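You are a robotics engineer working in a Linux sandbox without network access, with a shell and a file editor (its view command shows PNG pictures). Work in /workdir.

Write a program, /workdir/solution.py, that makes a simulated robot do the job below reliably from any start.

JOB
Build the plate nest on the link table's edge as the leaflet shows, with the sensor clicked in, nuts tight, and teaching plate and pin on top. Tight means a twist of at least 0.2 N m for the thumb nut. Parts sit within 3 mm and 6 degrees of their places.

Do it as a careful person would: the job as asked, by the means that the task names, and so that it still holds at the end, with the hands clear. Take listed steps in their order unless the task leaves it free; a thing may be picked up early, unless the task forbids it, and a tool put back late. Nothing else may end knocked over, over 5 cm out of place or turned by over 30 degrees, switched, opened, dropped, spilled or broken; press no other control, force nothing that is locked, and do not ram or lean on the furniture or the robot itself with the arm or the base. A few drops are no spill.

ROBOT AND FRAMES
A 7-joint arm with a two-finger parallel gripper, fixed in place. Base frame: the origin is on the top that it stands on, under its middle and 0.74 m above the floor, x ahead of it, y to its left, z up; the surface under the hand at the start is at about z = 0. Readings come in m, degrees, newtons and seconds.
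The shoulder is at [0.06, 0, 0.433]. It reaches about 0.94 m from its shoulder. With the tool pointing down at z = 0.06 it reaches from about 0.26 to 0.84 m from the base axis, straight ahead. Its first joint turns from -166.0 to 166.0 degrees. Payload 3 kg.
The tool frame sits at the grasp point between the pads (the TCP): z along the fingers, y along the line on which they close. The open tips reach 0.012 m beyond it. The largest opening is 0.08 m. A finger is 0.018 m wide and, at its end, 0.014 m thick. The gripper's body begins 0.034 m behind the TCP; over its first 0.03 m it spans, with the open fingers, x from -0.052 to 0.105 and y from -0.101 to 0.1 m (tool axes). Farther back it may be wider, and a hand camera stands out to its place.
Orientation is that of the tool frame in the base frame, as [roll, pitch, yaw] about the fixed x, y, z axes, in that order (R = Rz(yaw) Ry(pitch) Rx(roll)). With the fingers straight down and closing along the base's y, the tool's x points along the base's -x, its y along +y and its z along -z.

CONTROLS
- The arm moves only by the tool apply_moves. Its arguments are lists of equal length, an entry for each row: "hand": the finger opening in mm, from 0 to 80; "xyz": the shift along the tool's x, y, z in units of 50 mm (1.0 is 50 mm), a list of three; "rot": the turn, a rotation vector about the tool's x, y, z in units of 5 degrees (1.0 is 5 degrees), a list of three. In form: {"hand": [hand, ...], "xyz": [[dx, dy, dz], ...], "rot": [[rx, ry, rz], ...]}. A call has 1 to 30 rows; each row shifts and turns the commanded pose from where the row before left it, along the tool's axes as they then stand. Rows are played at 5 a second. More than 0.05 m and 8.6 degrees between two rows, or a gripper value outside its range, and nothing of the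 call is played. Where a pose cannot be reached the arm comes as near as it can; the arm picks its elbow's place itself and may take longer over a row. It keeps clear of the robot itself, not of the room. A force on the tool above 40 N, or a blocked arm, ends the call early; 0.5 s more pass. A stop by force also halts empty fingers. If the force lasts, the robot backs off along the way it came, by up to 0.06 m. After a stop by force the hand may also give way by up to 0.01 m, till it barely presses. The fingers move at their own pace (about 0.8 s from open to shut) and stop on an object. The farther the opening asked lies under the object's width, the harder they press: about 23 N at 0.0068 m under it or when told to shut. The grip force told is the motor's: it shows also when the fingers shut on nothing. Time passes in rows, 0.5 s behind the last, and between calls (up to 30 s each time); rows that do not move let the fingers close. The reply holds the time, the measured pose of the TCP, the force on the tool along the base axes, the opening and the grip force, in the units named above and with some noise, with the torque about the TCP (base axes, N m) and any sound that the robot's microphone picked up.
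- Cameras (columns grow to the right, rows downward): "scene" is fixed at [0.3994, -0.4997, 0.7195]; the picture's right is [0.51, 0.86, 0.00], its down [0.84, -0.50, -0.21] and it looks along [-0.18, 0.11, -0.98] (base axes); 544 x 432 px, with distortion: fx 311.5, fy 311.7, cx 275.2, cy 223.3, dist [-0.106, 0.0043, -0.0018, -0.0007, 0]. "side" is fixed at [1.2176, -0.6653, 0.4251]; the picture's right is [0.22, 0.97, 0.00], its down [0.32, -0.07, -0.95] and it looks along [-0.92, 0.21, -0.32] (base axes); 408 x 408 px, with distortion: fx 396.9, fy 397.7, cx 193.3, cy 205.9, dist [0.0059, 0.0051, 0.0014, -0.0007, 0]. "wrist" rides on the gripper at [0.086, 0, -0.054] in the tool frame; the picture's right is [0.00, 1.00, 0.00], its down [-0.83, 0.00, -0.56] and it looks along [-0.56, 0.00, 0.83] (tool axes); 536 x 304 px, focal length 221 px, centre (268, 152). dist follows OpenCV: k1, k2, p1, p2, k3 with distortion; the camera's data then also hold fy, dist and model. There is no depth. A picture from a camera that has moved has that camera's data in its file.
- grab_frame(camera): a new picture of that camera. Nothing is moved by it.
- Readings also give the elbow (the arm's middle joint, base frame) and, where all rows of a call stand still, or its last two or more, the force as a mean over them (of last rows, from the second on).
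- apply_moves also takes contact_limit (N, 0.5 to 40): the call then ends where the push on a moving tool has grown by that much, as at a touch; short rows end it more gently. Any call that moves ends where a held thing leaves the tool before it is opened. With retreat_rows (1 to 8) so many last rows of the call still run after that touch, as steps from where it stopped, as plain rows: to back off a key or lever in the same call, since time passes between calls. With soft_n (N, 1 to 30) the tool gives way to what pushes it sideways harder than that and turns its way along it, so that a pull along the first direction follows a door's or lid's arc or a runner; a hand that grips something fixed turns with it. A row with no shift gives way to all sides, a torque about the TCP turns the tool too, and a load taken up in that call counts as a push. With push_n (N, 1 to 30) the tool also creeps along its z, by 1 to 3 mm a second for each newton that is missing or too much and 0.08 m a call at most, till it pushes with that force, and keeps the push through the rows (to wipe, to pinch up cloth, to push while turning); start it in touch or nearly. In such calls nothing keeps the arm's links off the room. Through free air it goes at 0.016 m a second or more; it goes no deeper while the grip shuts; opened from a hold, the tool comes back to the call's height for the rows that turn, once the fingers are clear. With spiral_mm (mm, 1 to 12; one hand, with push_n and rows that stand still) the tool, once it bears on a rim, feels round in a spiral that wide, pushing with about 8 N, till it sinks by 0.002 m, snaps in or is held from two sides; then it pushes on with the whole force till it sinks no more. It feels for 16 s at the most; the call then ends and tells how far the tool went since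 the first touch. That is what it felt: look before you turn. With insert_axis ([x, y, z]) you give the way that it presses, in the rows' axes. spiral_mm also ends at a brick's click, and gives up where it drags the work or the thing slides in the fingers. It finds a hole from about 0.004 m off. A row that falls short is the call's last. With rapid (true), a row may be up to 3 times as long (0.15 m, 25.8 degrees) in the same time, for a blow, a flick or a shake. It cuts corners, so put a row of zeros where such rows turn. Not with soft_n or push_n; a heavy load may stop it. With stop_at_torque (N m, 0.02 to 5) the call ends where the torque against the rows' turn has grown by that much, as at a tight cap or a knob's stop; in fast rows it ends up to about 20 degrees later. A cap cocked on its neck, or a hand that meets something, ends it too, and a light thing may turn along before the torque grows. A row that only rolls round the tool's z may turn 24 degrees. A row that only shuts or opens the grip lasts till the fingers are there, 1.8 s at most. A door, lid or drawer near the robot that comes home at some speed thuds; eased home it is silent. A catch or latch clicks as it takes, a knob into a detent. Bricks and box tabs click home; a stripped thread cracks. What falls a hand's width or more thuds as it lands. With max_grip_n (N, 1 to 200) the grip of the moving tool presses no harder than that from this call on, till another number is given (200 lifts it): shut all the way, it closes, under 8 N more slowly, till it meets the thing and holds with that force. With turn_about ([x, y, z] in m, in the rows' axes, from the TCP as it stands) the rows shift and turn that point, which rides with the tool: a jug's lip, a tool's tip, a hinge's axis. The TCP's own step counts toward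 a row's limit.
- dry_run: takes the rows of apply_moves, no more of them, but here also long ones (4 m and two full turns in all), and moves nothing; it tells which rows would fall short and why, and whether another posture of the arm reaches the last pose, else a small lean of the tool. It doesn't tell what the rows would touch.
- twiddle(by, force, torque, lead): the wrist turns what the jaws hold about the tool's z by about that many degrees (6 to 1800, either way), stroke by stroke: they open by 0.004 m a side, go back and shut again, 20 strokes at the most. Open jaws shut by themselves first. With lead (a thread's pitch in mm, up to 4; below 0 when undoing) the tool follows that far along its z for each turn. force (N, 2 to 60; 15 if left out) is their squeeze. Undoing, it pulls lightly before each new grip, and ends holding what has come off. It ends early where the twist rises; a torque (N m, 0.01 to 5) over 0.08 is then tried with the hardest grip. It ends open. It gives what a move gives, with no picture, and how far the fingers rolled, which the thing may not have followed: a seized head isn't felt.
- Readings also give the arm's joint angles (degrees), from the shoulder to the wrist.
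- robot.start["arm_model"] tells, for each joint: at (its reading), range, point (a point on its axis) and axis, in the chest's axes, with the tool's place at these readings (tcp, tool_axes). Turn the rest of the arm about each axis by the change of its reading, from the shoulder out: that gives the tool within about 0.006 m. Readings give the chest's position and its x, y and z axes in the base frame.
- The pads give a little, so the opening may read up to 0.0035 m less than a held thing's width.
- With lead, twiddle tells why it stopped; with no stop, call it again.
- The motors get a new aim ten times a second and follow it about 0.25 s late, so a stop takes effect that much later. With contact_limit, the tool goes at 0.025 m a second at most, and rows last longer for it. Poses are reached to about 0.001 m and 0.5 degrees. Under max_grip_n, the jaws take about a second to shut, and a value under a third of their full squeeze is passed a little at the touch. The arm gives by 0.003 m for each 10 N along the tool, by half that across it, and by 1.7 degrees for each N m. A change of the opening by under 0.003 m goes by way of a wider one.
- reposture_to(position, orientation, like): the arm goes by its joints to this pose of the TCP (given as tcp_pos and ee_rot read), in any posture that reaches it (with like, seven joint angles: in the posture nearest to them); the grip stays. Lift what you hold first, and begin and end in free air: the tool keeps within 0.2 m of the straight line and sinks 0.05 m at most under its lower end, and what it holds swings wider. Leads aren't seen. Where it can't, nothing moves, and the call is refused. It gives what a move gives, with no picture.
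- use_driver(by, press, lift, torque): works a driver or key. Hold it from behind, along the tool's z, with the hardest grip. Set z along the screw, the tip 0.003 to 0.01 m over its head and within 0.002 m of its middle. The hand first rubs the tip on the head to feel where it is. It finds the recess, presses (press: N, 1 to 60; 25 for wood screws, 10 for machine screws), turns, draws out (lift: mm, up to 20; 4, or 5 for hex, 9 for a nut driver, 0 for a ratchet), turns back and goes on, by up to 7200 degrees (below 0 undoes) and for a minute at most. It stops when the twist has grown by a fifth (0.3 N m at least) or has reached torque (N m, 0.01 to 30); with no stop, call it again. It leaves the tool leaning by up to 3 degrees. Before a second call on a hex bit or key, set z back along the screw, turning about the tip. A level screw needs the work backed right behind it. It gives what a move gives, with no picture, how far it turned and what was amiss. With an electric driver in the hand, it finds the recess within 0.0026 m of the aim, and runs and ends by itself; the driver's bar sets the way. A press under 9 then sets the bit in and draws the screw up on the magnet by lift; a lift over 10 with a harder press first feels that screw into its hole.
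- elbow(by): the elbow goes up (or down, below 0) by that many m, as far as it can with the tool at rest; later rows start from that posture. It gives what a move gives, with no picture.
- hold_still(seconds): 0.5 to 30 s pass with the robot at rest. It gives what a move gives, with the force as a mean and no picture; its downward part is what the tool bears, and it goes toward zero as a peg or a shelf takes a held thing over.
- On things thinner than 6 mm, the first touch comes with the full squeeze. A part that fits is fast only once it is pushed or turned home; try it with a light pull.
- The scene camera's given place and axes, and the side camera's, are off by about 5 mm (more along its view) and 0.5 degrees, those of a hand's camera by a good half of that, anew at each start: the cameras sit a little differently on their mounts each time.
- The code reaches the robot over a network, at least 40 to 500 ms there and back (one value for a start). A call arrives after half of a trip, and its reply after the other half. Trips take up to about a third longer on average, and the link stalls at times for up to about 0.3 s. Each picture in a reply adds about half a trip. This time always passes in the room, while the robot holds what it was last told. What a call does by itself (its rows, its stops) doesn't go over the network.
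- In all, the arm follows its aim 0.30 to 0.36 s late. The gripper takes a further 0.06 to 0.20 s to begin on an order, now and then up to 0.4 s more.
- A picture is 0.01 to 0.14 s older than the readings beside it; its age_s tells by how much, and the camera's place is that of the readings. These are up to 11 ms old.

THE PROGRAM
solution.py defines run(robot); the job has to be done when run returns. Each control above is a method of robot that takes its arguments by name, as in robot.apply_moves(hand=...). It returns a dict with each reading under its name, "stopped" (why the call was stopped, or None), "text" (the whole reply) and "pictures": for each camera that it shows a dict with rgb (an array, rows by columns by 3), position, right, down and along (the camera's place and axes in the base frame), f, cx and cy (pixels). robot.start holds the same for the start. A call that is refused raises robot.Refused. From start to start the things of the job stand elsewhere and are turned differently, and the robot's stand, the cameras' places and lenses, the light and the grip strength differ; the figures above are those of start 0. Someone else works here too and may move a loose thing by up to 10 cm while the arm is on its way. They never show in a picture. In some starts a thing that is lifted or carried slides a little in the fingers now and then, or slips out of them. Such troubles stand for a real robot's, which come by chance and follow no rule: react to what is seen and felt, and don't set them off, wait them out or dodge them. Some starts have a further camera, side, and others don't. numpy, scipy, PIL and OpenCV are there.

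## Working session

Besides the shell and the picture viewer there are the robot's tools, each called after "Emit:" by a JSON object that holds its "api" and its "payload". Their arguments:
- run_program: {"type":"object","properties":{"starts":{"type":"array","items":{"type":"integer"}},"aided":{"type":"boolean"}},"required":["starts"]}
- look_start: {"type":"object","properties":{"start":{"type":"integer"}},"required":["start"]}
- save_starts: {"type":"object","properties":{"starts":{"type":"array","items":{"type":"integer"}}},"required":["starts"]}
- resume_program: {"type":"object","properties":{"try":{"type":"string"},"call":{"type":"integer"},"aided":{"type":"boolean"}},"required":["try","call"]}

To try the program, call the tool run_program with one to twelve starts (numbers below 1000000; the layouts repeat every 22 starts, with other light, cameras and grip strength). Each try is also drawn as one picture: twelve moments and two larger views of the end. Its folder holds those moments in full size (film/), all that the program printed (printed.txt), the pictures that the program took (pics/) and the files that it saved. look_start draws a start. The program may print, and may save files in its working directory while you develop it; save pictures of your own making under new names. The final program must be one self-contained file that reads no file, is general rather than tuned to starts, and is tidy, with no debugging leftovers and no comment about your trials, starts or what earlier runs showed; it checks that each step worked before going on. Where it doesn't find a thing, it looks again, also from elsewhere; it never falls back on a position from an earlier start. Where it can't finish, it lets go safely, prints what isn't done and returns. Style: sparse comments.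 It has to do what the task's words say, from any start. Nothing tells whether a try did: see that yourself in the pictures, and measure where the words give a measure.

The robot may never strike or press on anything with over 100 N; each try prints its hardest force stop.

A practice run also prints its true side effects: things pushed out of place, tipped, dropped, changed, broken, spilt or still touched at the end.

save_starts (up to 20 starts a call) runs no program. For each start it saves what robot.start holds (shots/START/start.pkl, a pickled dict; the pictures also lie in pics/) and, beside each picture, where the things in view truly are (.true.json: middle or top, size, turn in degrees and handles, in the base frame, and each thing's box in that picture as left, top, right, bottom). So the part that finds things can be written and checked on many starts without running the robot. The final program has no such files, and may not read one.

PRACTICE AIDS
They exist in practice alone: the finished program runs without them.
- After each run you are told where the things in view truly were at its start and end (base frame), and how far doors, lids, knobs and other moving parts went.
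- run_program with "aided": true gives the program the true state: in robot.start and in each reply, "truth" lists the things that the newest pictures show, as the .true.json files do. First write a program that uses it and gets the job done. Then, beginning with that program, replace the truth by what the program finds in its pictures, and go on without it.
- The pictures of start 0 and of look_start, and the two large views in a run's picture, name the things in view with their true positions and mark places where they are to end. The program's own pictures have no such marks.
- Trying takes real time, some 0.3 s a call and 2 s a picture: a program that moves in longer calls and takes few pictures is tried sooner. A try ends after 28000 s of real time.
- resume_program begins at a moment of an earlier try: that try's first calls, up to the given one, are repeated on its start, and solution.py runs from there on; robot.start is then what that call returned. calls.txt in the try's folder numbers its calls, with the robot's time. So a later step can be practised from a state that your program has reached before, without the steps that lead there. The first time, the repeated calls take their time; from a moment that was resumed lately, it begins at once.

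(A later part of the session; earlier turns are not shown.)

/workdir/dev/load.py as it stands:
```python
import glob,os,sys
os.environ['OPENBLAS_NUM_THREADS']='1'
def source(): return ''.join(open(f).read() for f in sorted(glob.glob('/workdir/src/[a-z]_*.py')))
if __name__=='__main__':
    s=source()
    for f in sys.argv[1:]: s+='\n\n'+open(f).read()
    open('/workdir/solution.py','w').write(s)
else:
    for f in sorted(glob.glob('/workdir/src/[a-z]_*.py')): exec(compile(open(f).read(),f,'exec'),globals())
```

```bash
cd /workdir && cat > dev/t52.py <<'E'
import pickle,glob,numpy as np
n=0
for f in sorted(glob.glob('runs/03[068]_start*/log.pkl')+glob.glob('runs/027_start*/log.pkl')):
    L=pickle.load(open(f,'rb'));last=L['start'];cross=0
    for i,(nm,kw,r,t) in enumerate(L['log']):
        if isinstance(r,str) or 'joint angles' not in r or nm=='grab_frame': continue
        a,b=np.array(last['joint angles']),np.array(r['joint angles'])
        if nm=='apply_moves':
            cross+=a[5]*b[5]<0
            if abs(a[4]-b[4])>45: print(f[5:17],i+1,a.round(),b.round(),np.round(last['tcp_pos'],2),np.round(r['tcp_pos'],2))
        last=r
    n+=cross
print('crossings',n)
E
python3 dev/t52.py; ls dev; grep -l "speck\|mirrors" dev/*.py
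```

```text
027_start112 87 [ -12.   38.   -0.  118.    0.   23. -180.] [ 34.  53. -45. 114.  60.  40.  52.] [ 0.62 -0.13  0.1 ] [ 0.62 -0.13  0.1 ]
027_start112 90 [ 34.  53. -45. 114.  60.  40.  52.] [ -12.   38.   -1.  118.    1.   23. -181.] [ 0.62 -0.13  0.1 ] [ 0.62 -0.13  0.1 ]
027_start112 92 [ -12.   38.   -1.  118.    1.   23. -180.] [ 33.  53. -45. 114.  61.  40.  52.] [ 0.62 -0.13  0.1 ] [ 0.62 -0.13  0.1 ]
027_start112 95 [ 33.  53. -44. 114.  61.  40.  52.] [ -12.   38.   -1.  118.    1.   23. -181.] [ 0.62 -0.13  0.1 ] [ 0.62 -0.13  0.1 ]
027_start112 97 [ -12.   38.   -1.  118.    1.   23. -181.] [ 34.  54. -45. 114.  61.  40.  52.] [ 0.62 -0.13  0.1 ] [ 0.62 -0.13  0.1 ]
027_start112 100 [ 34.  54. -45. 114.  61.  40.  52.] [ -11.   39.   -2.  118.    2.   23. -182.] [ 0.62 -0.13  0.1 ] [ 0.62 -0.13  0.1 ]
027_start112 102 [ -11.   39.   -2.  118.    2.   23. -182.] [ 34.  54. -45. 113.  61.  41.  52.] [ 0.62 -0.13  0.1 ] [ 0.62 -0.13  0.1 ]
027_start112 105 [ 34.  54. -45. 113.  61.  41.  52.] [ -10.   39.   -2.  118.    3.   23. -182.] [ 0.62 -0.13  0.1 ] [ 0.62 -0.13  0.1 ]
027_start112 107 [ -10.   39.   -2.  118.    3.   23. -182.] [ 34.  54. -45. 113.  62.  41.  52.] [ 0.62 -0.13  0.1 ] [ 0.62 -0.13  0.1 ]
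027_start112 110 [ 34.  54. -45. 113.  62.  41.  51.] [ -10.   39.   -3.  118.    4.   23. -183.] [ 0.62 -0.13  0.1 ] [ 0.62 -0.13  0.1 ]
027_start112 112 [ -10.   39.   -2.  118.    4.   23. -182.] [ 34.  55. -46. 113.  62.  41.  51.] [ 0.62 -0.13  0.1 ] [ 0.62 -0.13  0.1 ]
027_start112 115 [ 34.  55. -46. 113.  62.  41.  51.] [ -10.   39.   -2.  118.    3.   23. -183.] [ 0.62 -0.13  0.1 ] [ 0.62 -0.13  0.1 ]
027_start112 117 [ -10.   39.   -2.  118.    4.   23. -182.] [ 33.  54. -44. 113.  61.  40.  34.] [ 0.62 -0.13  0.1 ] [ 0.62 -0.13  0.1 ]
027_start112 121 [ 34.  55. -45. 113.  62.  41.  51.] [  -9.   39.   -3.  118.    4.   23. -183.] [ 0.62 -0.13  0.1 ] [ 0.62 -0.13  0.1 ]
027_start112 127 [ 34.  55. -46. 113.  63.  41.  51.] [  -8.   39.   -4.  118.    5.   22. -184.] [ 0.62 -0.13  0.1 ] [ 0.62 -0.13  0.1 ]
027_start112 158 [ -12.   33.    2.  129.   -4.   18. -177.] [ 39.  47. -43. 124.  61.  35.  50.] [ 0.58 -0.08  0.1 ] [ 0.58 -0.08  0.1 ]
027_start112 161 [ 39.  47. -43. 124.  61.  34.  50.] [ -11.   34.    1.  129.   -2.   18. -179.] [ 0.58 -0.08  0.1 ] [ 0.58 -0.09  0.1 ]
027_start112 163 [ -11.   34.    1.  129.   -2.   18. -179.] [ 39.  47. -43. 124.  62.  34.  49.] [ 0.58 -0.08  0.1 ] [ 0.58 -0.08  0.1 ]
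027_start112 166 [ 39.  47. -43. 124.  62.  34.  49.] [ -10.   34.    1.  129.   -1.   17. -180.] [ 0.58 -0.09  0.1 ] [ 0.58 -0.08  0.1 ]
027_start112 168 [ -10.   34.    1.  129.   -1.   17. -180.] [ 39.  47. -43. 123.  62.  35.  49.] [ 0.58 -0.08  0.1 ] [ 0.58 -0.08  0.1 ]
027_start112 171 [ 38.  47. -42. 123.  62.  35.  49.] [ -10.   34.    0.  129.   -1.   17. -179.] [ 0.58 -0.08  0.1 ] [ 0.58 -0.08  0.1 ]
027_start112 173 [ -10.   34.    0.  129.   -1.   17. -179.] [ 39.  48. -43. 123.  62.  34.  49.] [ 0.58 -0.08  0.1 ] [ 0.58 -0.08  0.1 ]
027_start112 176 [ 39.  48. -43. 123.  62.  34.  49.] [ -10.   34.    1.  129.   -1.   17. -180.] [ 0.58 -0.08  0.1 ] [ 0.58 -0.08  0.1 ]
027_start112 178 [ -10.   34.    1.  129.   -1.   17. -179.] [ 39.  48. -43. 123.  63.  35.  49.] [ 0.58 -0.08  0.1 ] [ 0.58 -0.08  0.1 ]
027_start112 181 [ 39.  48. -43. 123.  63.  35.  49.] [  -9.   34.   -0.  128.   -1.   17. -180.] [ 0.58 -0.09  0.1 ] [ 0.58 -0.08  0.1 ]
027_start112 183 [  -9.   34.   -0.  128.   -0.   17. -180.] [ 40.  49. -43. 123.  64.  35.  48.] [ 0.58 -0.08  0.1 ] [ 0.58 -0.09  0.1 ]
027_start112 186 [ 39.  48. -43. 123.  64.  35.  48.] [  -8.   34.   -1.  128.    1.   17. -181.] [ 0.58 -0.09  0.1 ] [ 0.58 -0.08  0.1 ]
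027_start112 188 [  -8.   34.   -1.  128.    1.   17. -180.] [ 38.  47. -41. 123.  62.  33.  31.] [ 0.58 -0.08  0.1 ] [ 0.58 -0.08  0.1 ]
027_start112 192 [ 39.  48. -43. 123.  64.  34.  48.] [  -8.   35.   -1.  128.    1.   17. -181.] [ 0.58 -0.08  0.1 ] [ 0.58 -0.09  0.1 ]
027_start112 198 [ 39.  49. -43. 123.  64.  35.  48.] [  -7.   35.   -2.  128.    3.   17. -182.] [ 0.58 -0.08  0.1 ] [ 0.58 -0.09  0.1 ]
027_start113 98 [  56.   30.    3.  137.   -6.   13. -176.] [110.  42. -41. 132.  64.  29.  46.] [0.3  0.42 0.1 ] [0.3  0.42 0.1 ]
027_start113 101 [110.  42. -41. 132.  63.  29.  47.] [  58.   30.    2.  137.   -4.   13. -177.] [0.3  0.42 0.1 ] [0.3  0.42 0.1 ]
027_start113 103 [  58.   30.    2.  137.   -4.   13. -177.] [110.  42. -41. 132.  64.  30.  46.] [0.3  0.42 0.1 ] [0.3  0.42 0.1 ]
027_start113 106 [110.  42. -41. 132.  64.  30.  46.] [  58.   30.    1.  137.   -3.   13. -178.] [0.3  0.42 0.1 ] [0.3  0.42 0.1 ]
027_start113 108 [  58.   30.    1.  137.   -3.   13. -178.] [110.  43. -41. 131.  64.  30.  46.] [0.3  0.42 0.1 ] [0.3  0.42 0.1 ]
027_start113 111 [110.  43. -41. 131.  64.  30.  46.] [  59.   30.    1.  137.   -2.   13. -179.] [0.3  0.42 0.1 ] [0.3  0.42 0.1 ]
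027_start113 113 [  59.   30.    1.  137.   -2.   13. -179.] [110.  43. -42. 131.  65.  30.  46.] [0.3  0.42 0.1 ] [0.3  0.42 0.1 ]
027_start113 116 [110.  43. -41. 131.  65.  30.  46.] [  60.   31.    0.  137.   -1.   13. -180.] [0.3  0.42 0.1 ] [0.3  0.42 0.1 ]
027_start113 118 [  60.   31.    0.  137.   -1.   13. -180.] [110.  44. -42. 131.  65.  30.  46.] [0.3  0.42 0.1 ] [0.3  0.42 0.1 ]
027_start113 121 [110.  44. -41. 131.  65.  30.  45.] [  60.   31.    0.  137.   -1.   12. -180.] [0.3  0.42 0.1 ] [0.3  0.42 0.1 ]
027_start113 123 [  60.   31.    0.  137.   -1.   12. -180.] [110.  44. -42. 131.  66.  30.  45.] [0.3  0.42 0.1 ] [0.3  0.42 0.1 ]
027_start113 126 [110.  44. -42. 131.  66.  30.  44.] [  60.   31.   -0.  137.    0.   12. -181.] [0.3  0.42 0.1 ] [0.3  0.42 0.1 ]
027_start113 128 [  60.   31.    0.  137.    1.   12. -181.] [108.  43. -40. 131.  64.  29.  28.] [0.3  0.42 0.1 ] [0.3  0.42 0.1 ]
027_start113 132 [110.  44. -41. 131.  66.  30.  45.] [  61.   31.   -0.  137.    2.   12. -182.] [0.3  0.42 0.09] [0.3  0.42 0.1 ]
027_start113 138 [110.  44. -42. 131.  65.  30.  40.] [  61.   31.   -0.  137.    2.   12. -182.] [0.3  0.42 0.1 ] [0.3  0.42 0.1 ]
027_start113 171 [  60.   34.    3.  127.   -6.   19. -176.] [110.  47. -42. 122.  60.  35.  50.] [0.3  0.48 0.11] [0.3  0.48 0.1 ]
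027_start113 174 [110.  47. -42. 122.  60.  35.  51.] [  60.   34.    2.  127.   -5.   19. -176.] [0.3  0.48 0.1 ] [0.3  0.48 0.1 ]
027_start113 176 [  60.   34.    2.  127.   -5.   19. -176.] [110.  48. -42. 122.  61.  35.  50.] [0.3  0.48 0.1 ] [0.3  0.48 0.1 ]
027_start113 179 [110.  48. -42. 122.  61.  35.  50.] [  62.   35.    2.  126.   -4.   19. -177.] [0.3  0.48 0.1 ] [0.3  0.48 0.1 ]
027_start113 181 [  61.   35.    2.  126.   -4.   19. -177.] [111.  48. -42. 122.  61.  35.  50.] [0.3  0.48 0.1 ] [0.3  0.48 0.1 ]
027_start113 184 [111.  48. -42. 122.  61.  35.  50.] [  62.   35.    1.  127.   -3.   18. -178.] [0.3  0.48 0.1 ] [0.3  0.48 0.1 ]
027_start113 186 [  62.   35.    1.  127.   -3.   18. -178.] [111.  48. -42. 122.  62.  35.  50.] [0.3  0.48 0.1 ] [0.3  0.48 0.1 ]
027_start113 189 [111.  48. -42. 122.  62.  35.  50.] [  62.   35.    1.  126.   -2.   18. -179.] [0.3  0.48 0.1 ] [0.3  0.48 0.1 ]
027_start113 191 [  62.   35.    1.  126.   -1.   18. -179.] [111.  49. -43. 121.  62.  36.  50.] [0.3  0.48 0.1 ] [0.3  0.48 0.1 ]
027_start113 194 [111.  49. -43. 121.  62.  36.  49.] [  63.   35.    1.  126.   -1.   18. -180.] [0.3  0.48 0.1 ] [0.3  0.48 0.1 ]
027_start113 196 [  63.   35.    1.  126.   -1.   18. -180.] [111.  49. -43. 121.  62.  35.  49.] [0.3  0.48 0.1 ] [0.3  0.48 0.1 ]
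027_start113 199 [111.  49. -43. 121.  62.  35.  49.] [  63.   35.    0.  126.   -1.   18. -179.] [0.3  0.48 0.1 ] [0.3  0.48 0.1 ]
027_start113 201 [  63.   35.    0.  126.   -1.   18. -179.] [109.  48. -41. 121.  61.  34.  32.] [0.3  0.48 0.1 ] [0.3  0.48 0.1 ]
027_start113 205 [111.  49. -42. 121.  63.  35.  49.] [  64.   36.   -0.  126.    0.   18. -180.] [0.3  0.48 0.1 ] [0.3  0.48 0.1 ]
027_start113 211 [111.  49. -43. 121.  62.  36.  49.] [  63.   36.    0.  126.   -0.   18. -180.] [0.3  0.48 0.1 ] [0.3  0.48 0.1 ]
027_start114 102 [ -72.   37.    2.  121.   -2.   22. -178.] [-24.  51. -44. 116.  60.  38.  52.] [ 0.25 -0.53  0.1 ] [ 0.25 -0.53  0.1 ]
027_start114 105 [-24.  51. -44. 116.  60.  38.  52.] [ -71.   37.    0.  121.   -1.   21. -179.] [ 0.25 -0.53  0.1 ] [ 0.25 -0.53  0.1 ]
027_start114 107 [ -70.   37.    0.  121.   -1.   22. -179.] [-24.  51. -44. 116.  61.  39.  52.] [ 0.25 -0.53  0.1 ] [ 0.25 -0.53  0.1 ]
027_start114 110 [-24.  51. -44. 116.  61.  39.  51.] [ -71.   37.    1.  121.   -1.   22. -180.] [ 0.25 -0.53  0.1 ] [ 0.25 -0.53  0.1 ]
027_start114 112 [ -71.   37.    1.  121.   -1.   22. -179.] [-24.  52. -44. 116.  61.  39.  52.] [ 0.25 -0.53  0.1 ] [ 0.25 -0.53  0.1 ]
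027_start114 115 [-24.  52. -44. 116.  61.  39.  52.] [ -70.   37.    0.  121.    0.   22. -180.] [ 0.25 -0.53  0.1 ] [ 0.25 -0.53  0.1 ]
027_start114 117 [ -70.   37.    0.  121.    0.   21. -180.] [-24.  52. -44. 116.  61.  39.  51.] [ 0.25 -0.53  0.1 ] [ 0.25 -0.53  0.1 ]
027_start114 120 [-24.  52. -44. 116.  61.  39.  51.] [ -70.   38.   -0.  121.    1.   22. -181.] [ 0.25 -0.53  0.1 ] [ 0.25 -0.53  0.1 ]
027_start114 122 [ -70.   38.   -0.  121.    1.   22. -181.] [-24.  52. -44. 116.  61.  39.  51.] [ 0.25 -0.53  0.1 ] [ 0.25 -0.53  0.1 ]
027_start114 125 [-24.  52. -44. 116.  61.  39.  51.] [ -69.   38.   -1.  121.    1.   21. -181.] [ 0.25 -0.53  0.1 ] [ 0.25 -0.53  0.1 ]
027_start114 127 [ -69.   38.   -1.  121.    1.   21. -181.] [-23.  53. -44. 116.  62.  39.  51.] [ 0.25 -0.53  0.1 ] [ 0.25 -0.53  0.1 ]
027_start114 130 [-23.  53. -44. 116.  62.  39.  51.] [ -69.   38.   -1.  121.    2.   21. -181.] [ 0.25 -0.53  0.1 ] [ 0.25 -0.53  0.1 ]
027_start114 132 [ -69.   38.   -1.  121.    2.   21. -181.] [-25.  51. -42. 116.  60.  37.  34.] [ 0.25 -0.53  0.1 ] [ 0.25 -0.53  0.1 ]
027_start114 136 [-23.  53. -44. 116.  62.  39.  51.] [ -69.   38.   -1.  121.    2.   21. -182.] [ 0.25 -0.53  0.1 ] [ 0.25 -0.53  0.1 ]
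027_start114 142 [-23.  53. -45. 116.  62.  39.  51.] [ -68.   38.   -2.  121.    4.   21. -183.] [ 0.25 -0.53  0.1 ] [ 0.25 -0.53  0.1 ]
027_start114 171 [ -70.   32.    2.  133.   -2.   16. -178.] [-19.  45. -42. 127.  63.  32.  48.] [ 0.25 -0.47  0.1 ] [ 0.25 -0.47  0.1 ]
027_start114 174 [-19.  45. -43. 127.  63.  33.  48.] [ -69.   32.    1.  133.   -2.   16. -178.] [ 0.25 -0.47  0.1 ] [ 0.25 -0.47  0.1 ]
027_start114 176 [ -69.   32.    1.  133.   -3.   16. -178.] [-18.  45. -43. 127.  64.  33.  47.] [ 0.25 -0.47  0.1 ] [ 0.25 -0.47  0.1 ]
027_start114 179 [-18.  45. -43. 127.  64.  33.  47.] [ -69.   32.    1.  132.   -2.   16. -178.] [ 0.25 -0.47  0.1 ] [ 0.25 -0.47  0.1 ]
027_start114 181 [ -69.   32.    1.  132.   -2.   16. -178.] [-18.  46. -43. 127.  64.  33.  47.] [ 0.25 -0.47  0.1 ] [ 0.25 -0.47  0.1 ]
027_start114 184 [-18.  46. -43. 127.  64.  33.  47.] [ -67.   32.   -1.  132.    0.   15. -180.] [ 0.25 -0.47  0.1 ] [ 0.25 -0.47  0.1 ]
027_start114 186 [ -67.   32.   -0.  132.    0.   15. -180.] [-18.  46. -43. 127.  65.  33.  46.] [ 0.25 -0.47  0.1 ] [ 0.25 -0.47  0.1 ]
027_start114 189 [-18.  46. -43. 127.  65.  33.  46.] [ -68.   32.    0.  132.   -0.   16. -180.] [ 0.25 -0.47  0.1 ] [ 0.25 -0.47  0.1 ]
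027_start114 191 [ -68.   32.    0.  132.   -0.   16. -180.] [-18.  47. -43. 127.  65.  34.  47.] [ 0.25 -0.47  0.1 ] [ 0.25 -0.47  0.1 ]
027_start114 194 [-18.  47. -43. 127.  65.  33.  47.] [ -66.   33.   -1.  132.    2.   15. -182.] [ 0.25 -0.47  0.1 ] [ 0.25 -0.47  0.1 ]
027_start114 196 [ -66.   33.   -1.  132.    2.   15. -182.] [-18.  47. -43. 127.  65.  33.  46.] [ 0.25 -0.47  0.1 ] [ 0.25 -0.47  0.1 ]
027_start114 199 [-18.  47. -43. 127.  65.  33.  46.] [ -67.   33.   -1.  132.    3.   15. -182.] [ 0.25 -0.47  0.1 ] [ 0.25 -0.47  0.1 ]
027_start114 201 [ -67.   33.   -1.  132.    3.   15. -182.] [-20.  46. -42. 127.  64.  32.  29.] [ 0.25 -0.47  0.1 ] [ 0.25 -0.47  0.1 ]
027_start114 205 [-18.  47. -43. 127.  66.  33.  46.] [ -65.   33.   -2.  132.    4.   15. -183.] [ 0.25 -0.47  0.1 ] [ 0.25 -0.47  0.1 ]
027_start114 211 [-18.  47. -43. 127.  65.  33.  46.] [ -66.   33.   -2.  132.    4.   15. -183.] [ 0.25 -0.47  0.1 ] [ 0.25 -0.47  0.1 ]
027_start115 91 [ -13.   38.    0.  118.    0.   23. -180.] [ 34.  53. -45. 114.  60.  41.  53.] [ 0.62 -0.13  0.11] [ 0.62 -0.13  0.1 ]
027_start115 94 [ 34.  53. -45. 114.  60.  41.  53.] [ -13.   38.    0.  118.    0.   23. -180.] [ 0.62 -0.13  0.1 ] [ 0.62 -0.13  0.1 ]
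027_start115 96 [ -13.   38.    0.  118.    0.   23. -180.] [ 34.  54. -45. 114.  61.  41.  52.] [ 0.62 -0.13  0.1 ] [ 0.62 -0.13  0.1 ]
027_start115 99 [ 34.  54. -45. 114.  61.  41.  52.] [ -11.   38.   -2.  118.    3.   23. -182.] [ 0.62 -0.13  0.1 ] [ 0.62 -0.13  0.1 ]
027_start115 101 [ -11.   38.   -2.  118.    3.   23. -182.] [ 34.  54. -45. 113.  61.  41.  52.] [ 0.62 -0.13  0.1 ] [ 0.62 -0.13  0.1 ]
027_start115 104 [ 34.  54. -45. 113.  61.  41.  52.] [ -11.   39.   -1.  118.    2.   23. -182.] [ 0.62 -0.13  0.1 ] [ 0.62 -0.13  0.1 ]
027_start115 106 [ -11.   39.   -1.  118.    2.   23. -182.] [ 34.  54. -45. 113.  62.  41.  52.] [ 0.62 -0.13  0.1 ] [ 0.62 -0.13  0.1 ]
027_start115 109 [ 34.  54. -45. 113.  62.  41.  52.] [ -10.   39.   -2.  118.    3.   23. -182.] [ 0.62 -0.13  0.1 ] [ 0.62 -0.13  0.1 ]
027_start115 111 [ -10.   39.   -2.  118.    4.   23. -182.] [ 34.  55. -46. 113.  62.  41.  51.] [ 0.62 -0.13  0.1 ] [ 0.62 -0.13  0.1 ]
027_start115 114 [ 34.  55. -46. 113.  62.  41.  51.] [  -9.   39.   -3.  118.    4.   23. -183.] [ 0.62 -0.13  0.1 ] [ 0.62 -0.13  0.1 ]
027_start115 116 [  -9.   39.   -3.  118.    4.   23. -183.] [ 34.  55. -46. 113.  63.  41.  51.] [ 0.62 -0.13  0.1 ] [ 0.62 -0.13  0.1 ]
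027_start115 119 [ 34.  55. -46. 113.  63.  41.  51.] [ -10.   39.   -3.  118.    4.   23. -183.] [ 0.62 -0.13  0.1 ] [ 0.62 -0.13  0.1 ]
027_start115 121 [ -10.   39.   -3.  118.    4.   23. -182.] [ 32.  53. -43. 113.  60.  39.  34.] [ 0.62 -0.13  0.1 ] [ 0.62 -0.13  0.1 ]
027_start115 125 [ 34.  55. -46. 113.  63.  41.  51.] [  -9.   39.   -3.  118.    5.   23. -184.] [ 0.62 -0.13  0.1 ] [ 0.62 -0.13  0.1 ]
027_start115 131 [ 35.  55. -46. 113.  63.  41.  51.] [  -8.   39.   -4.  118.    7.   23. -185.] [ 0.62 -0.13  0.1 ] [ 0.62 -0.13  0.1 ]
027_start115 161 [ -13.   34.    3.  129.   -4.   18. -177.] [ 38.  46. -42. 124.  61.  34.  50.] [ 0.58 -0.08  0.1 ] [ 0.58 -0.08  0.1 ]
027_start115 164 [ 38.  46. -42. 124.  61.  34.  50.] [ -11.   34.    2.  129.   -4.   18. -177.] [ 0.58 -0.09  0.1 ] [ 0.58 -0.08  0.1 ]
027_start115 166 [ -11.   34.    2.  129.   -4.   18. -177.] [ 39.  47. -43. 124.  62.  34.  49.] [ 0.58 -0.08  0.1 ] [ 0.58 -0.08  0.1 ]
027_start115 169 [ 39.  47. -42. 124.  62.  34.  49.] [ -11.   34.    2.  129.   -3.   17. -178.] [ 0.58 -0.08  0.1 ] [ 0.58 -0.08  0.1 ]
027_start115 171 [ -11.   34.    2.  129.   -3.   17. -178.] [ 38.  47. -42. 124.  62.  34.  49.] [ 0.58 -0.08  0.1 ] [ 0.58 -0.08  0.1 ]
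027_start115 174 [ 38.  47. -42. 124.  62.  34.  49.] [ -10.   34.    0.  129.   -1.   17. -180.] [ 0.58 -0.08  0.1 ] [ 0.58 -0.09  0.1 ]
< truncated lines 112-1278 >
...166 186 [ 44.  43. -42. 131.  65.  30.  45.] [  -7.   31.    1.  136.   -2.   13. -179.] [ 0.54 -0.05  0.1 ] [ 0.54 -0.05  0.1 ]
038_start166 188 [  -7.   31.    1.  136.   -2.   13. -179.] [ 44.  43. -41. 131.  65.  30.  46.] [ 0.54 -0.05  0.1 ] [ 0.54 -0.05  0.1 ]
038_start166 191 [ 44.  43. -41. 131.  64.  30.  46.] [  -6.   31.    0.  136.    0.   13. -181.] [ 0.54 -0.05  0.1 ] [ 0.54 -0.05  0.1 ]
038_start166 193 [  -6.   31.    0.  136.    0.   13. -180.] [ 45.  44. -42. 130.  66.  31.  46.] [ 0.54 -0.05  0.1 ] [ 0.54 -0.05  0.1 ]
038_start166 196 [ 44.  44. -42. 130.  66.  31.  45.] [  -6.   31.    0.  136.   -1.   12. -180.] [ 0.54 -0.05  0.1 ] [ 0.54 -0.05  0.1 ]
038_start166 198 [  -6.   31.   -0.  136.   -1.   13. -179.] [ 44.  44. -42. 130.  66.  31.  45.] [ 0.54 -0.05  0.1 ] [ 0.54 -0.05  0.1 ]
038_start166 201 [ 44.  44. -42. 130.  66.  31.  45.] [  -4.   31.   -1.  136.    2.   12. -182.] [ 0.54 -0.05  0.1 ] [ 0.54 -0.05  0.1 ]
038_start166 203 [  -4.   31.   -1.  136.    2.   13. -181.] [ 42.  43. -40. 131.  64.  29.  28.] [ 0.54 -0.05  0.1 ] [ 0.54 -0.05  0.1 ]
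038_start166 207 [ 45.  45. -42. 130.  67.  31.  44.] [  -4.   31.   -1.  136.    2.   12. -182.] [ 0.54 -0.05  0.1 ] [ 0.54 -0.05  0.1 ]
038_start166 213 [ 45.  45. -42. 130.  67.  31.  44.] [  -4.   32.   -1.  136.    2.   13. -181.] [ 0.54 -0.05  0.1 ] [ 0.54 -0.05  0.1 ]
038_start167 90 [ -59.   27.    1.  143.   -2.    9. -178.] [ -7.  39. -40. 137.  66.  26.  43.] [ 0.3  -0.38  0.1 ] [ 0.3  -0.38  0.1 ]
038_start167 93 [ -7.  39. -40. 137.  66.  26.  43.] [ -58.   27.    0.  143.   -1.    9. -179.] [ 0.3  -0.38  0.1 ] [ 0.3  -0.38  0.1 ]
038_start167 95 [ -58.   27.    0.  143.   -1.    9. -179.] [ -7.  39. -40. 137.  67.  26.  43.] [ 0.3  -0.38  0.1 ] [ 0.3  -0.38  0.1 ]
038_start167 98 [ -7.  39. -40. 137.  67.  26.  43.] [ -58.   28.    0.  143.    1.    9. -181.] [ 0.3  -0.38  0.1 ] [ 0.3  -0.38  0.1 ]
038_start167 100 [ -58.   28.    0.  143.    1.    9. -181.] [ -6.  40. -41. 137.  68.  27.  42.] [ 0.3  -0.38  0.1 ] [ 0.3  -0.38  0.1 ]
038_start167 103 [ -6.  40. -41. 137.  68.  27.  43.] [ -57.   28.   -1.  143.    0.    9. -180.] [ 0.3  -0.38  0.1 ] [ 0.3  -0.38  0.1 ]
038_start167 105 [ -57.   28.   -1.  143.    0.    9. -180.] [ -7.  40. -40. 137.  68.  27.  42.] [ 0.3  -0.38  0.1 ] [ 0.3  -0.38  0.1 ]
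038_start167 108 [ -7.  40. -40. 137.  68.  27.  42.] [ -57.   28.   -0.  143.    1.    9. -181.] [ 0.3  -0.38  0.1 ] [ 0.3  -0.38  0.1 ]
038_start167 110 [ -57.   28.   -0.  143.    1.    9. -181.] [ -6.  40. -40. 137.  68.  27.  42.] [ 0.3  -0.38  0.1 ] [ 0.3  -0.38  0.1 ]
038_start167 113 [ -7.  40. -40. 137.  68.  27.  42.] [ -55.   28.   -2.  143.    4.    9. -183.] [ 0.3  -0.38  0.1 ] [ 0.3  -0.38  0.1 ]
038_start167 115 [ -55.   28.   -2.  143.    4.    9. -183.] [ -6.  40. -40. 137.  69.  27.  42.] [ 0.3  -0.38  0.1 ] [ 0.3  -0.38  0.1 ]
038_start167 118 [ -6.  40. -40. 137.  69.  27.  42.] [ -55.   28.   -2.  143.    5.    9. -184.] [ 0.3  -0.38  0.1 ] [ 0.3  -0.38  0.1 ]
038_start167 120 [ -55.   28.   -2.  143.    5.    9. -183.] [ -8.  40. -39. 137.  68.  26.  24.] [ 0.3  -0.38  0.1 ] [ 0.3  -0.38  0.1 ]
038_start167 124 [ -6.  41. -41. 136.  70.  27.  42.] [ -54.   29.   -2.  143.    5.    8. -184.] [ 0.3  -0.38  0.1 ] [ 0.3  -0.38  0.1 ]
038_start167 126 [ -54.   29.   -2.  143.    5.    8. -184.] [-26.  33. -23. 139.  50.  16. -77.] [ 0.3  -0.38  0.1 ] [ 0.3  -0.38  0.1 ]
038_start167 130 [ -6.  41. -41. 136.  70.  28.  41.] [ -54.   29.   -2.  143.    7.    9. -185.] [ 0.3  -0.38  0.1 ] [ 0.3  -0.38  0.1 ]
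038_start167 163 [ -54.   24.    0.  152.   -2.    4. -179.] [ -4.  33. -36. 145.  70.  20.  40.] [ 0.3  -0.32  0.1 ] [ 0.3  -0.32  0.1 ]
038_start167 166 [ -4.  33. -36. 145.  70.  20.  40.] [ -54.   24.    0.  152.   -3.    4. -178.] [ 0.3  -0.32  0.1 ] [ 0.3  -0.32  0.1 ]
038_start167 168 [ -54.   24.    1.  152.   -3.    4. -178.] [ -3.  33. -36. 145.  71.  20.  39.] [ 0.3  -0.32  0.1 ] [ 0.3  -0.32  0.1 ]
038_start167 171 [ -4.  33. -36. 145.  71.  20.  39.] [ -53.   24.   -0.  152.   -2.    4. -178.] [ 0.3  -0.32  0.1 ] [ 0.3  -0.32  0.1 ]
038_start167 173 [ -53.   24.   -0.  152.   -2.    4. -178.] [ -4.  33. -35. 145.  71.  20.  39.] [ 0.3  -0.32  0.1 ] [ 0.3  -0.32  0.1 ]
038_start167 176 [ -5.  33. -35. 145.  71.  20.  38.] [ -53.   25.   -0.  152.    1.    3. -181.] [ 0.3  -0.32  0.1 ] [ 0.3  -0.32  0.1 ]
038_start167 178 [ -53.   25.   -0.  152.    2.    3. -181.] [ -4.  34. -36. 145.  71.  20.  38.] [ 0.3  -0.32  0.1 ] [ 0.3  -0.32  0.1 ]
038_start167 181 [ -4.  34. -36. 145.  71.  20.  38.] [ -52.   25.   -1.  152.    3.    3. -182.] [ 0.3  -0.32  0.1 ] [ 0.3  -0.32  0.1 ]
038_start167 183 [ -52.   25.   -1.  152.    3.    3. -182.] [ -4.  34. -36. 145.  73.  20.  38.] [ 0.3  -0.32  0.1 ] [ 0.3  -0.32  0.1 ]
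038_start167 186 [ -4.  34. -36. 145.  72.  21.  38.] [ -51.   25.   -1.  152.    5.    4. -184.] [ 0.3  -0.32  0.1 ] [ 0.3  -0.32  0.1 ]
038_start167 188 [ -52.   25.   -0.  152.    5.    3. -184.] [ -3.  35. -36. 144.  73.  21.  37.] [ 0.3  -0.32  0.1 ] [ 0.3  -0.32  0.1 ]
038_start167 191 [ -3.  35. -36. 144.  73.  21.  37.] [ -51.   25.   -1.  152.    5.    3. -184.] [ 0.3  -0.32  0.1 ] [ 0.3  -0.32  0.1 ]
038_start167 193 [ -51.   25.   -1.  152.    5.    3. -184.] [ -6.  34. -34. 144.  72.  19.  19.] [ 0.3  -0.32  0.1 ] [ 0.3  -0.32  0.1 ]
038_start167 197 [ -4.  35. -36. 144.  73.  20.  37.] [ -50.   26.   -1.  152.    9.    3. -187.] [ 0.3  -0.32  0.1 ] [ 0.3  -0.32  0.1 ]
038_start167 199 [ -50.   26.   -1.  152.    9.    3. -187.] [-23.  29. -19. 146.  58.  11. -83.] [ 0.3  -0.32  0.1 ] [ 0.3  -0.32  0.1 ]
038_start167 203 [ -3.  35. -36. 144.  73.  21.  37.] [ -50.   26.   -1.  151.    7.    3. -186.] [ 0.3  -0.32  0.1 ] [ 0.3  -0.32  0.1 ]
038_start168 166 [  26.   41.    3.  113.   -5.   26. -177.] [ 73.  54. -43. 109.  57.  42.  56.] [0.58 0.3  0.1 ] [0.58 0.3  0.1 ]
038_start168 169 [ 73.  54. -43. 109.  57.  42.  55.] [  28.   41.    2.  113.   -3.   26. -178.] [0.58 0.3  0.1 ] [0.58 0.3  0.1 ]
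038_start168 171 [  28.   41.    2.  113.   -3.   26. -178.] [ 73.  55. -43. 109.  57.  41.  55.] [0.58 0.3  0.1 ] [0.58 0.3  0.1 ]
038_start168 174 [ 73.  55. -43. 109.  57.  41.  55.] [  28.   41.    2.  113.   -2.   26. -179.] [0.58 0.3  0.1 ] [0.58 0.3  0.1 ]
038_start168 176 [  28.   41.    2.  113.   -2.   26. -178.] [ 73.  55. -43. 108.  57.  42.  55.] [0.58 0.3  0.1 ] [0.58 0.3  0.1 ]
038_start168 179 [ 73.  55. -43. 108.  58.  42.  55.] [  29.   41.    1.  113.   -2.   26. -179.] [0.58 0.3  0.1 ] [0.58 0.3  0.1 ]
038_start168 181 [  29.   41.    1.  113.   -2.   26. -179.] [ 73.  55. -44. 108.  58.  42.  55.] [0.58 0.3  0.1 ] [0.58 0.3  0.1 ]
038_start168 184 [ 73.  55. -43. 108.  58.  42.  55.] [  29.   41.    1.  113.   -2.   26. -179.] [0.58 0.3  0.1 ] [0.58 0.3  0.1 ]
038_start168 186 [  29.   41.    1.  113.   -2.   26. -179.] [ 74.  56. -44. 108.  59.  42.  54.] [0.58 0.3  0.1 ] [0.58 0.3  0.1 ]
038_start168 189 [ 74.  56. -44. 108.  59.  42.  54.] [  29.   42.    1.  113.   -2.   26. -179.] [0.58 0.3  0.1 ] [0.58 0.3  0.1 ]
038_start168 191 [  29.   42.    1.  113.   -2.   26. -179.] [ 74.  56. -44. 108.  59.  42.  54.] [0.58 0.3  0.1 ] [0.58 0.3  0.1 ]
038_start168 194 [ 74.  56. -44. 108.  59.  42.  54.] [  29.   42.    0.  113.   -1.   25. -179.] [0.58 0.3  0.1 ] [0.58 0.3  0.1 ]
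038_start168 196 [  30.   42.    0.  112.   -1.   26. -179.] [ 72.  55. -42. 108.  57.  40.  37.] [0.58 0.3  0.1 ] [0.58 0.3  0.1 ]
038_start168 200 [ 73.  56. -43. 108.  59.  42.  54.] [  30.   42.   -0.  112.   -0.   26. -180.] [0.58 0.3  0.1 ] [0.58 0.3  0.1 ]
038_start168 206 [ 73.  56. -44. 108.  59.  42.  54.] [  31.   42.   -1.  113.    0.   25. -180.] [0.58 0.3  0.1 ] [0.58 0.3  0.1 ]
038_start168 235 [  30.   36.    3.  124.   -4.   20. -177.] [ 80.  49. -43. 119.  60.  36.  51.] [0.52 0.3  0.1 ] [0.52 0.3  0.1 ]
038_start168 238 [ 80.  49. -43. 119.  60.  36.  52.] [  31.   36.    2.  124.   -3.   20. -178.] [0.52 0.3  0.1 ] [0.52 0.3  0.1 ]
038_start168 240 [  31.   36.    2.  124.   -3.   20. -178.] [ 80.  49. -43. 119.  60.  36.  51.] [0.52 0.3  0.1 ] [0.52 0.3  0.1 ]
038_start168 243 [ 80.  49. -43. 119.  60.  36.  51.] [  32.   36.    1.  124.   -2.   20. -178.] [0.52 0.3  0.1 ] [0.52 0.3  0.1 ]
038_start168 245 [  32.   36.    1.  124.   -2.   20. -178.] [ 80.  50. -43. 119.  61.  36.  51.] [0.52 0.3  0.1 ] [0.52 0.3  0.1 ]
038_start168 248 [ 80.  50. -43. 119.  61.  36.  50.] [  32.   36.    1.  124.   -2.   20. -179.] [0.52 0.3  0.1 ] [0.52 0.3  0.1 ]
038_start168 250 [  32.   36.    1.  124.   -1.   20. -179.] [ 80.  50. -43. 119.  61.  37.  51.] [0.52 0.3  0.1 ] [0.52 0.3  0.1 ]
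038_start168 253 [ 80.  50. -43. 119.  61.  37.  51.] [  32.   36.    1.  124.   -2.   19. -179.] [0.52 0.3  0.1 ] [0.52 0.3  0.1 ]
038_start168 255 [  32.   36.    1.  124.   -2.   20. -179.] [ 80.  50. -43. 119.  62.  37.  50.] [0.52 0.3  0.1 ] [0.52 0.3  0.1 ]
038_start168 258 [ 80.  50. -43. 119.  62.  37.  50.] [  33.   36.    0.  124.   -1.   20. -179.] [0.52 0.3  0.1 ] [0.52 0.3  0.1 ]
038_start168 260 [  33.   36.    0.  124.   -0.   20. -180.] [ 80.  51. -43. 119.  62.  37.  50.] [0.52 0.3  0.1 ] [0.52 0.3  0.1 ]
038_start168 263 [ 80.  51. -43. 119.  62.  37.  50.] [  33.   37.    0.  124.   -2.   20. -179.] [0.52 0.3  0.1 ] [0.52 0.3  0.1 ]
038_start168 265 [  32.   37.    1.  124.   -1.   20. -179.] [ 78.  49. -41. 119.  60.  35.  33.] [0.52 0.3  0.1 ] [0.52 0.3  0.1 ]
038_start168 269 [ 80.  50. -43. 119.  62.  36.  50.] [  33.   37.    0.  124.   -1.   20. -180.] [0.52 0.3  0.1 ] [0.52 0.3  0.1 ]
038_start168 275 [ 80.  51. -43. 119.  62.  37.  50.] [  34.   37.   -1.  124.    2.   20. -181.] [0.52 0.3  0.1 ] [0.52 0.3  0.1 ]
038_start176 137 [ -60.   25.    1.  151.   -1.    5. -180.] [ -9.  34. -37. 144.  70.  21.  40.] [ 0.27 -0.35  0.1 ] [ 0.27 -0.35  0.1 ]
038_start176 140 [ -9.  34. -37. 144.  70.  21.  40.] [ -59.   25.   -0.  151.   -1.    5. -179.] [ 0.27 -0.35  0.1 ] [ 0.27 -0.35  0.1 ]
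038_start176 142 [ -59.   25.    0.  151.   -1.    5. -179.] [ -9.  34. -37. 144.  70.  21.  39.] [ 0.27 -0.35  0.1 ] [ 0.27 -0.35  0.1 ]
038_start176 145 [ -9.  34. -37. 144.  70.  21.  39.] [ -59.   25.   -0.  150.   -2.    5. -178.] [ 0.27 -0.35  0.1 ] [ 0.27 -0.35  0.1 ]
038_start176 147 [ -60.   25.    0.  150.   -2.    5. -178.] [ -9.  35. -37. 144.  70.  21.  39.] [ 0.27 -0.35  0.1 ] [ 0.27 -0.35  0.1 ]
038_start176 150 [ -9.  35. -37. 144.  71.  21.  39.] [ -59.   25.   -0.  150.    0.    4. -180.] [ 0.27 -0.35  0.1 ] [ 0.27 -0.35  0.1 ]
038_start176 152 [ -59.   25.   -0.  150.    0.    4. -180.] [ -9.  35. -37. 144.  71.  21.  39.] [ 0.27 -0.35  0.1 ] [ 0.27 -0.35  0.1 ]
038_start176 155 [ -9.  35. -37. 144.  71.  21.  39.] [ -58.   25.   -1.  150.    0.    4. -180.] [ 0.27 -0.35  0.1 ] [ 0.27 -0.35  0.1 ]
038_start176 157 [ -58.   25.   -1.  150.    0.    4. -180.] [ -9.  35. -37. 143.  72.  21.  38.] [ 0.27 -0.35  0.1 ] [ 0.27 -0.35  0.1 ]
038_start176 160 [ -9.  35. -37. 143.  72.  21.  38.] [ -58.   26.   -1.  150.    2.    4. -182.] [ 0.27 -0.35  0.1 ] [ 0.27 -0.35  0.1 ]
038_start176 162 [ -58.   26.   -0.  150.    2.    4. -182.] [ -9.  36. -37. 143.  72.  21.  38.] [ 0.27 -0.35  0.1 ] [ 0.27 -0.35  0.1 ]
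038_start176 165 [ -9.  36. -37. 143.  72.  21.  38.] [ -58.   26.   -1.  150.    2.    4. -182.] [ 0.27 -0.35  0.1 ] [ 0.27 -0.35  0.1 ]
038_start176 167 [ -58.   26.   -0.  150.    2.    4. -182.] [-11.  35. -35. 143.  71.  20.  21.] [ 0.27 -0.35  0.1 ] [ 0.27 -0.35  0.1 ]
038_start176 171 [ -9.  36. -36. 143.  72.  21.  38.] [ -57.   26.   -1.  150.    7.    4. -186.] [ 0.27 -0.35  0.09] [ 0.27 -0.35  0.1 ]
038_start176 173 [ -57.   26.   -1.  150.    7.    4. -186.] [-29.  30. -19. 145.  56.  11. -82.] [ 0.27 -0.35  0.1 ] [ 0.27 -0.35  0.1 ]
038_start176 177 [ -8.  36. -37. 143.  72.  22.  38.] [ -56.   26.   -1.  150.    7.    4. -185.] [ 0.27 -0.35  0.1 ] [ 0.27 -0.35  0.1 ]
038_start176 208 [ -54.   27.    1.  145.   -4.    9. -177.] [ -2.  38. -39. 139.  67.  25.  42.] [ 0.33 -0.35  0.1 ] [ 0.33 -0.35  0.1 ]
038_start176 211 [ -2.  38. -39. 139.  67.  25.  42.] [ -54.   27.    1.  144.   -2.    9. -179.] [ 0.33 -0.35  0.1 ] [ 0.33 -0.35  0.1 ]
038_start176 213 [ -54.   27.    1.  144.   -2.    9. -179.] [ -2.  38. -39. 138.  67.  25.  43.] [ 0.33 -0.35  0.1 ] [ 0.33 -0.35  0.1 ]
038_start176 216 [ -2.  38. -39. 138.  67.  25.  43.] [ -54.   27.    1.  144.   -2.    9. -179.] [ 0.33 -0.35  0.1 ] [ 0.33 -0.35  0.1 ]
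038_start176 218 [ -54.   27.    1.  144.   -2.    9. -179.] [ -1.  39. -40. 138.  68.  26.  43.] [ 0.33 -0.35  0.1 ] [ 0.33 -0.35  0.1 ]
038_start176 221 [ -1.  39. -40. 138.  68.  26.  43.] [ -52.   27.   -0.  145.    0.    8. -180.] [ 0.33 -0.35  0.1 ] [ 0.33 -0.35  0.1 ]
038_start176 223 [ -52.   27.   -0.  145.    0.    8. -180.] [ -2.  39. -40. 138.  68.  26.  42.] [ 0.33 -0.35  0.1 ] [ 0.33 -0.35  0.1 ]
038_start176 226 [ -1.  39. -40. 138.  68.  26.  42.] [ -52.   28.   -0.  144.   -1.    8. -180.] [ 0.33 -0.35  0.1 ] [ 0.33 -0.35  0.1 ]
038_start176 228 [ -52.   28.   -0.  144.   -1.    8. -180.] [ -1.  39. -40. 138.  69.  25.  41.] [ 0.33 -0.35  0.1 ] [ 0.33 -0.35  0.1 ]
038_start176 231 [ -1.  39. -40. 138.  69.  25.  41.] [ -52.   28.   -1.  144.    1.    8. -181.] [ 0.33 -0.35  0.1 ] [ 0.33 -0.35  0.1 ]
038_start176 233 [ -52.   28.   -0.  144.    1.    8. -181.] [ -1.  39. -40. 138.  69.  26.  41.] [ 0.33 -0.35  0.1 ] [ 0.33 -0.35  0.1 ]
038_start176 236 [ -1.  39. -40. 138.  69.  26.  41.] [ -51.   28.   -1.  144.    4.    8. -183.] [ 0.33 -0.35  0.1 ] [ 0.33 -0.35  0.1 ]
038_start176 238 [ -50.   28.   -1.  144.    4.    8. -183.] [ -3.  39. -38. 138.  68.  24.  24.] [ 0.33 -0.35  0.1 ] [ 0.33 -0.35  0.1 ]
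038_start176 242 [ -1.  40. -40. 138.  69.  26.  42.] [ -51.   28.   -1.  144.    3.    8. -182.] [ 0.33 -0.35  0.1 ] [ 0.33 -0.35  0.1 ]
038_start176 244 [ -51.   28.   -1.  144.    3.    8. -182.] [-23.  32. -20. 140.  50.  14. -77.] [ 0.33 -0.35  0.1 ] [ 0.33 -0.35  0.09]
038_start176 248 [ -1.  40. -40. 138.  70.  26.  41.] [ -51.   28.   -1.  144.    4.    8. -183.] [ 0.33 -0.35  0.09] [ 0.33 -0.35  0.1 ]
crossings 262
base.py
calls.py
cam0.npy
crop.py
data.py
draw.py
ed.py
fake.py
final.py
final_out.py
l14.npy
load.py
mc.py
measure.py
montage.py
off.py
ortho.py
rec.py
resume.py
scenes.py
show.py
survey.py
t1.py
t10.py
t11.py
t12.py
t13.py
t14.py
t15.py
t16.py
t17.py
t18.py
t19.py
t2.py
t20.py
t21.py
t22.py
t23.py
t24.py
t25.py
t26.py
t27.py
t28.py
t29.py
t3.py
t30.py
t31.py
t32.py
t33.py
t34.py
t35.py
t36.py
t37.py
t38.py
t39.py
t4.py
t40.py
t41.py
t42.py
t43.py
t44.py
t45.py
t5.py
t50.py
t51.py
t52.py
t6.py
t7.py
t8.py
t9.py
topdown.py
truth.py
x_132.py
x_151.py
x_at.py
x_cfg.py
x_drop.py
x_many.py
x_nut.py
x_push.py
x_refuse.py
x_settle.py
x_survey.py
x_turned.py
dev/final_out.py
dev/t30.py
dev/t31.py
```

```bash
cd /workdir && sed -i "s/if abs(a\[4\]-b\[4\])>45:/if abs(a[4]-b[4])>60 and np.linalg.norm(np.subtract(last['tcp_pos'],r['tcp_pos']))>.02:/" dev/t52.py && python3 dev/t52.py | cut -c1-170 | tail -12; cat dev/t31.py | head -40
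```

```text
027_start120 78 [  -7.   28.   -3.  160. -103.    6.   56.] [-30.   7.  31. 167. -32.  18.  -6.] [0.27 0.02 0.07] [0.35 0.03 0.15]
027_start121 38 [-31.  25.  -4. 162. -99.   6.  49.] [-46.   6.  21. 169. -32.  16.  -8.] [ 0.26 -0.07  0.08] [ 0.32 -0.09  0.15]
027_start121 82 [-33. -26.  -6. 169.  -5.  37.  70.] [-136.  -64.  126.  168.  120.   57.  -20.] [ 0.31 -0.2   0.29] [ 0.17 -0.2   0.08]
030_start142 77 [   5.   30.  -13.  158. -110.    0.   66.] [-15.   6.  16. 167. -26.  17. -11.] [0.27 0.02 0.07] [0.35 0.02 0.15]
030_start143 39 [-31.  24.  -4. 163. -98.   6.  49.] [-49.   5.  24. 169. -32.  16.  -8.] [ 0.26 -0.07  0.08] [ 0.32 -0.1   0.15]
030_start143 85 [-17.  29. -22. 160. 124.  13. -56.] [  83.   55. -112.  164.   59.   62.   25.] [ 0.17 -0.2   0.08] [ 0.31 -0.2   0.29]
036_start147 281 [  20.   27.   -7.  156. -109.    1.   47.] [  1.   9.  20. 164. -36.  12. -20.] [0.28 0.12 0.08] [0.35 0.15 0.15]
038_start164 61 [ 28.  27. -30. 168. -62.  -8.  24.] [  -7.   41.   -1.  150. -122.    8.   78.] [0.28 0.03 0.08] [0.27 0.02 0.02]
038_start164 65 [   7.   30.  -15.  158. -109.   -1.   66.] [-14.   6.  15. 167. -26.  17.  -9.] [0.27 0.02 0.07] [0.35 0.03 0.15]
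038_start165 39 [ -29.   24.   -4.  162. -105.    8.   43.] [-38.   4.  13. 169. -38.  15. -16.] [ 0.26 -0.07  0.08] [ 0.32 -0.09  0.15]
038_start165 84 [-63.  28.  14. 172.  19. -21.  37.] [ -96.   12.   48.  139.  164.  -33. -110.] [ 0.21 -0.2   0.08] [ 0.25 -0.26  0.25]
crossings 262
from t30 import *
import load;load.suited=lambda views,*a:views
SET=[]
for run,a,b,(x,y) in PINS:
    view_of(run,[k for k in logged(run)[1] if k[0]>=a][0][0]);s=state_of(run,a);p=s.parts[-1];o=s.known(p)
    C=[c for c in data._LOG[run][0] if a<=c<=b and view_of(run,c).shows(np.array([[x,y,8]])*MM+np.array(compass(.02,6)),o).mean()>.6][:9]
    W=[variants(view_of(run,c))[2] for c in C]
    poses=[shift(x*MM,y*MM,0)@q for q in headings(p,p.rests[1],3*MM)]
    f=search(p,poses,disc(.012,1.5*MM),1.5*MM,W,o)
    SET.append((run,a,C,f.pose));print(run,f,(apply(f.pose,p.shape.centre)/MM).round(1))
pickle.dump(SET,open('/tmp/pins.pkl','wb'))
rows=[]
for run,a,C,pose in SET:
    row=[]
    for c in (C+C*9)[:9]:
        v=view_of(run,c);ax=pose[:3,2];side=unit(np.cross(ax,v.eye-pose[:3,3]))
        u,w=np.meshgrid(np.arange(-8,58,.4)*MM,np.arange(-13,13,.4)*MM)
        px=v.project(pose[:3,3]+u[...,None]*ax+w[...,None]*side)
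        row.append(np.vstack([sample(v.image,px)[...,::-1],np.dstack([255*sample(speck(v),px)]*3)]))
    rows.append(np.hstack(row))
cv2.imwrite('view/m.png',np.vstack(rows))
```

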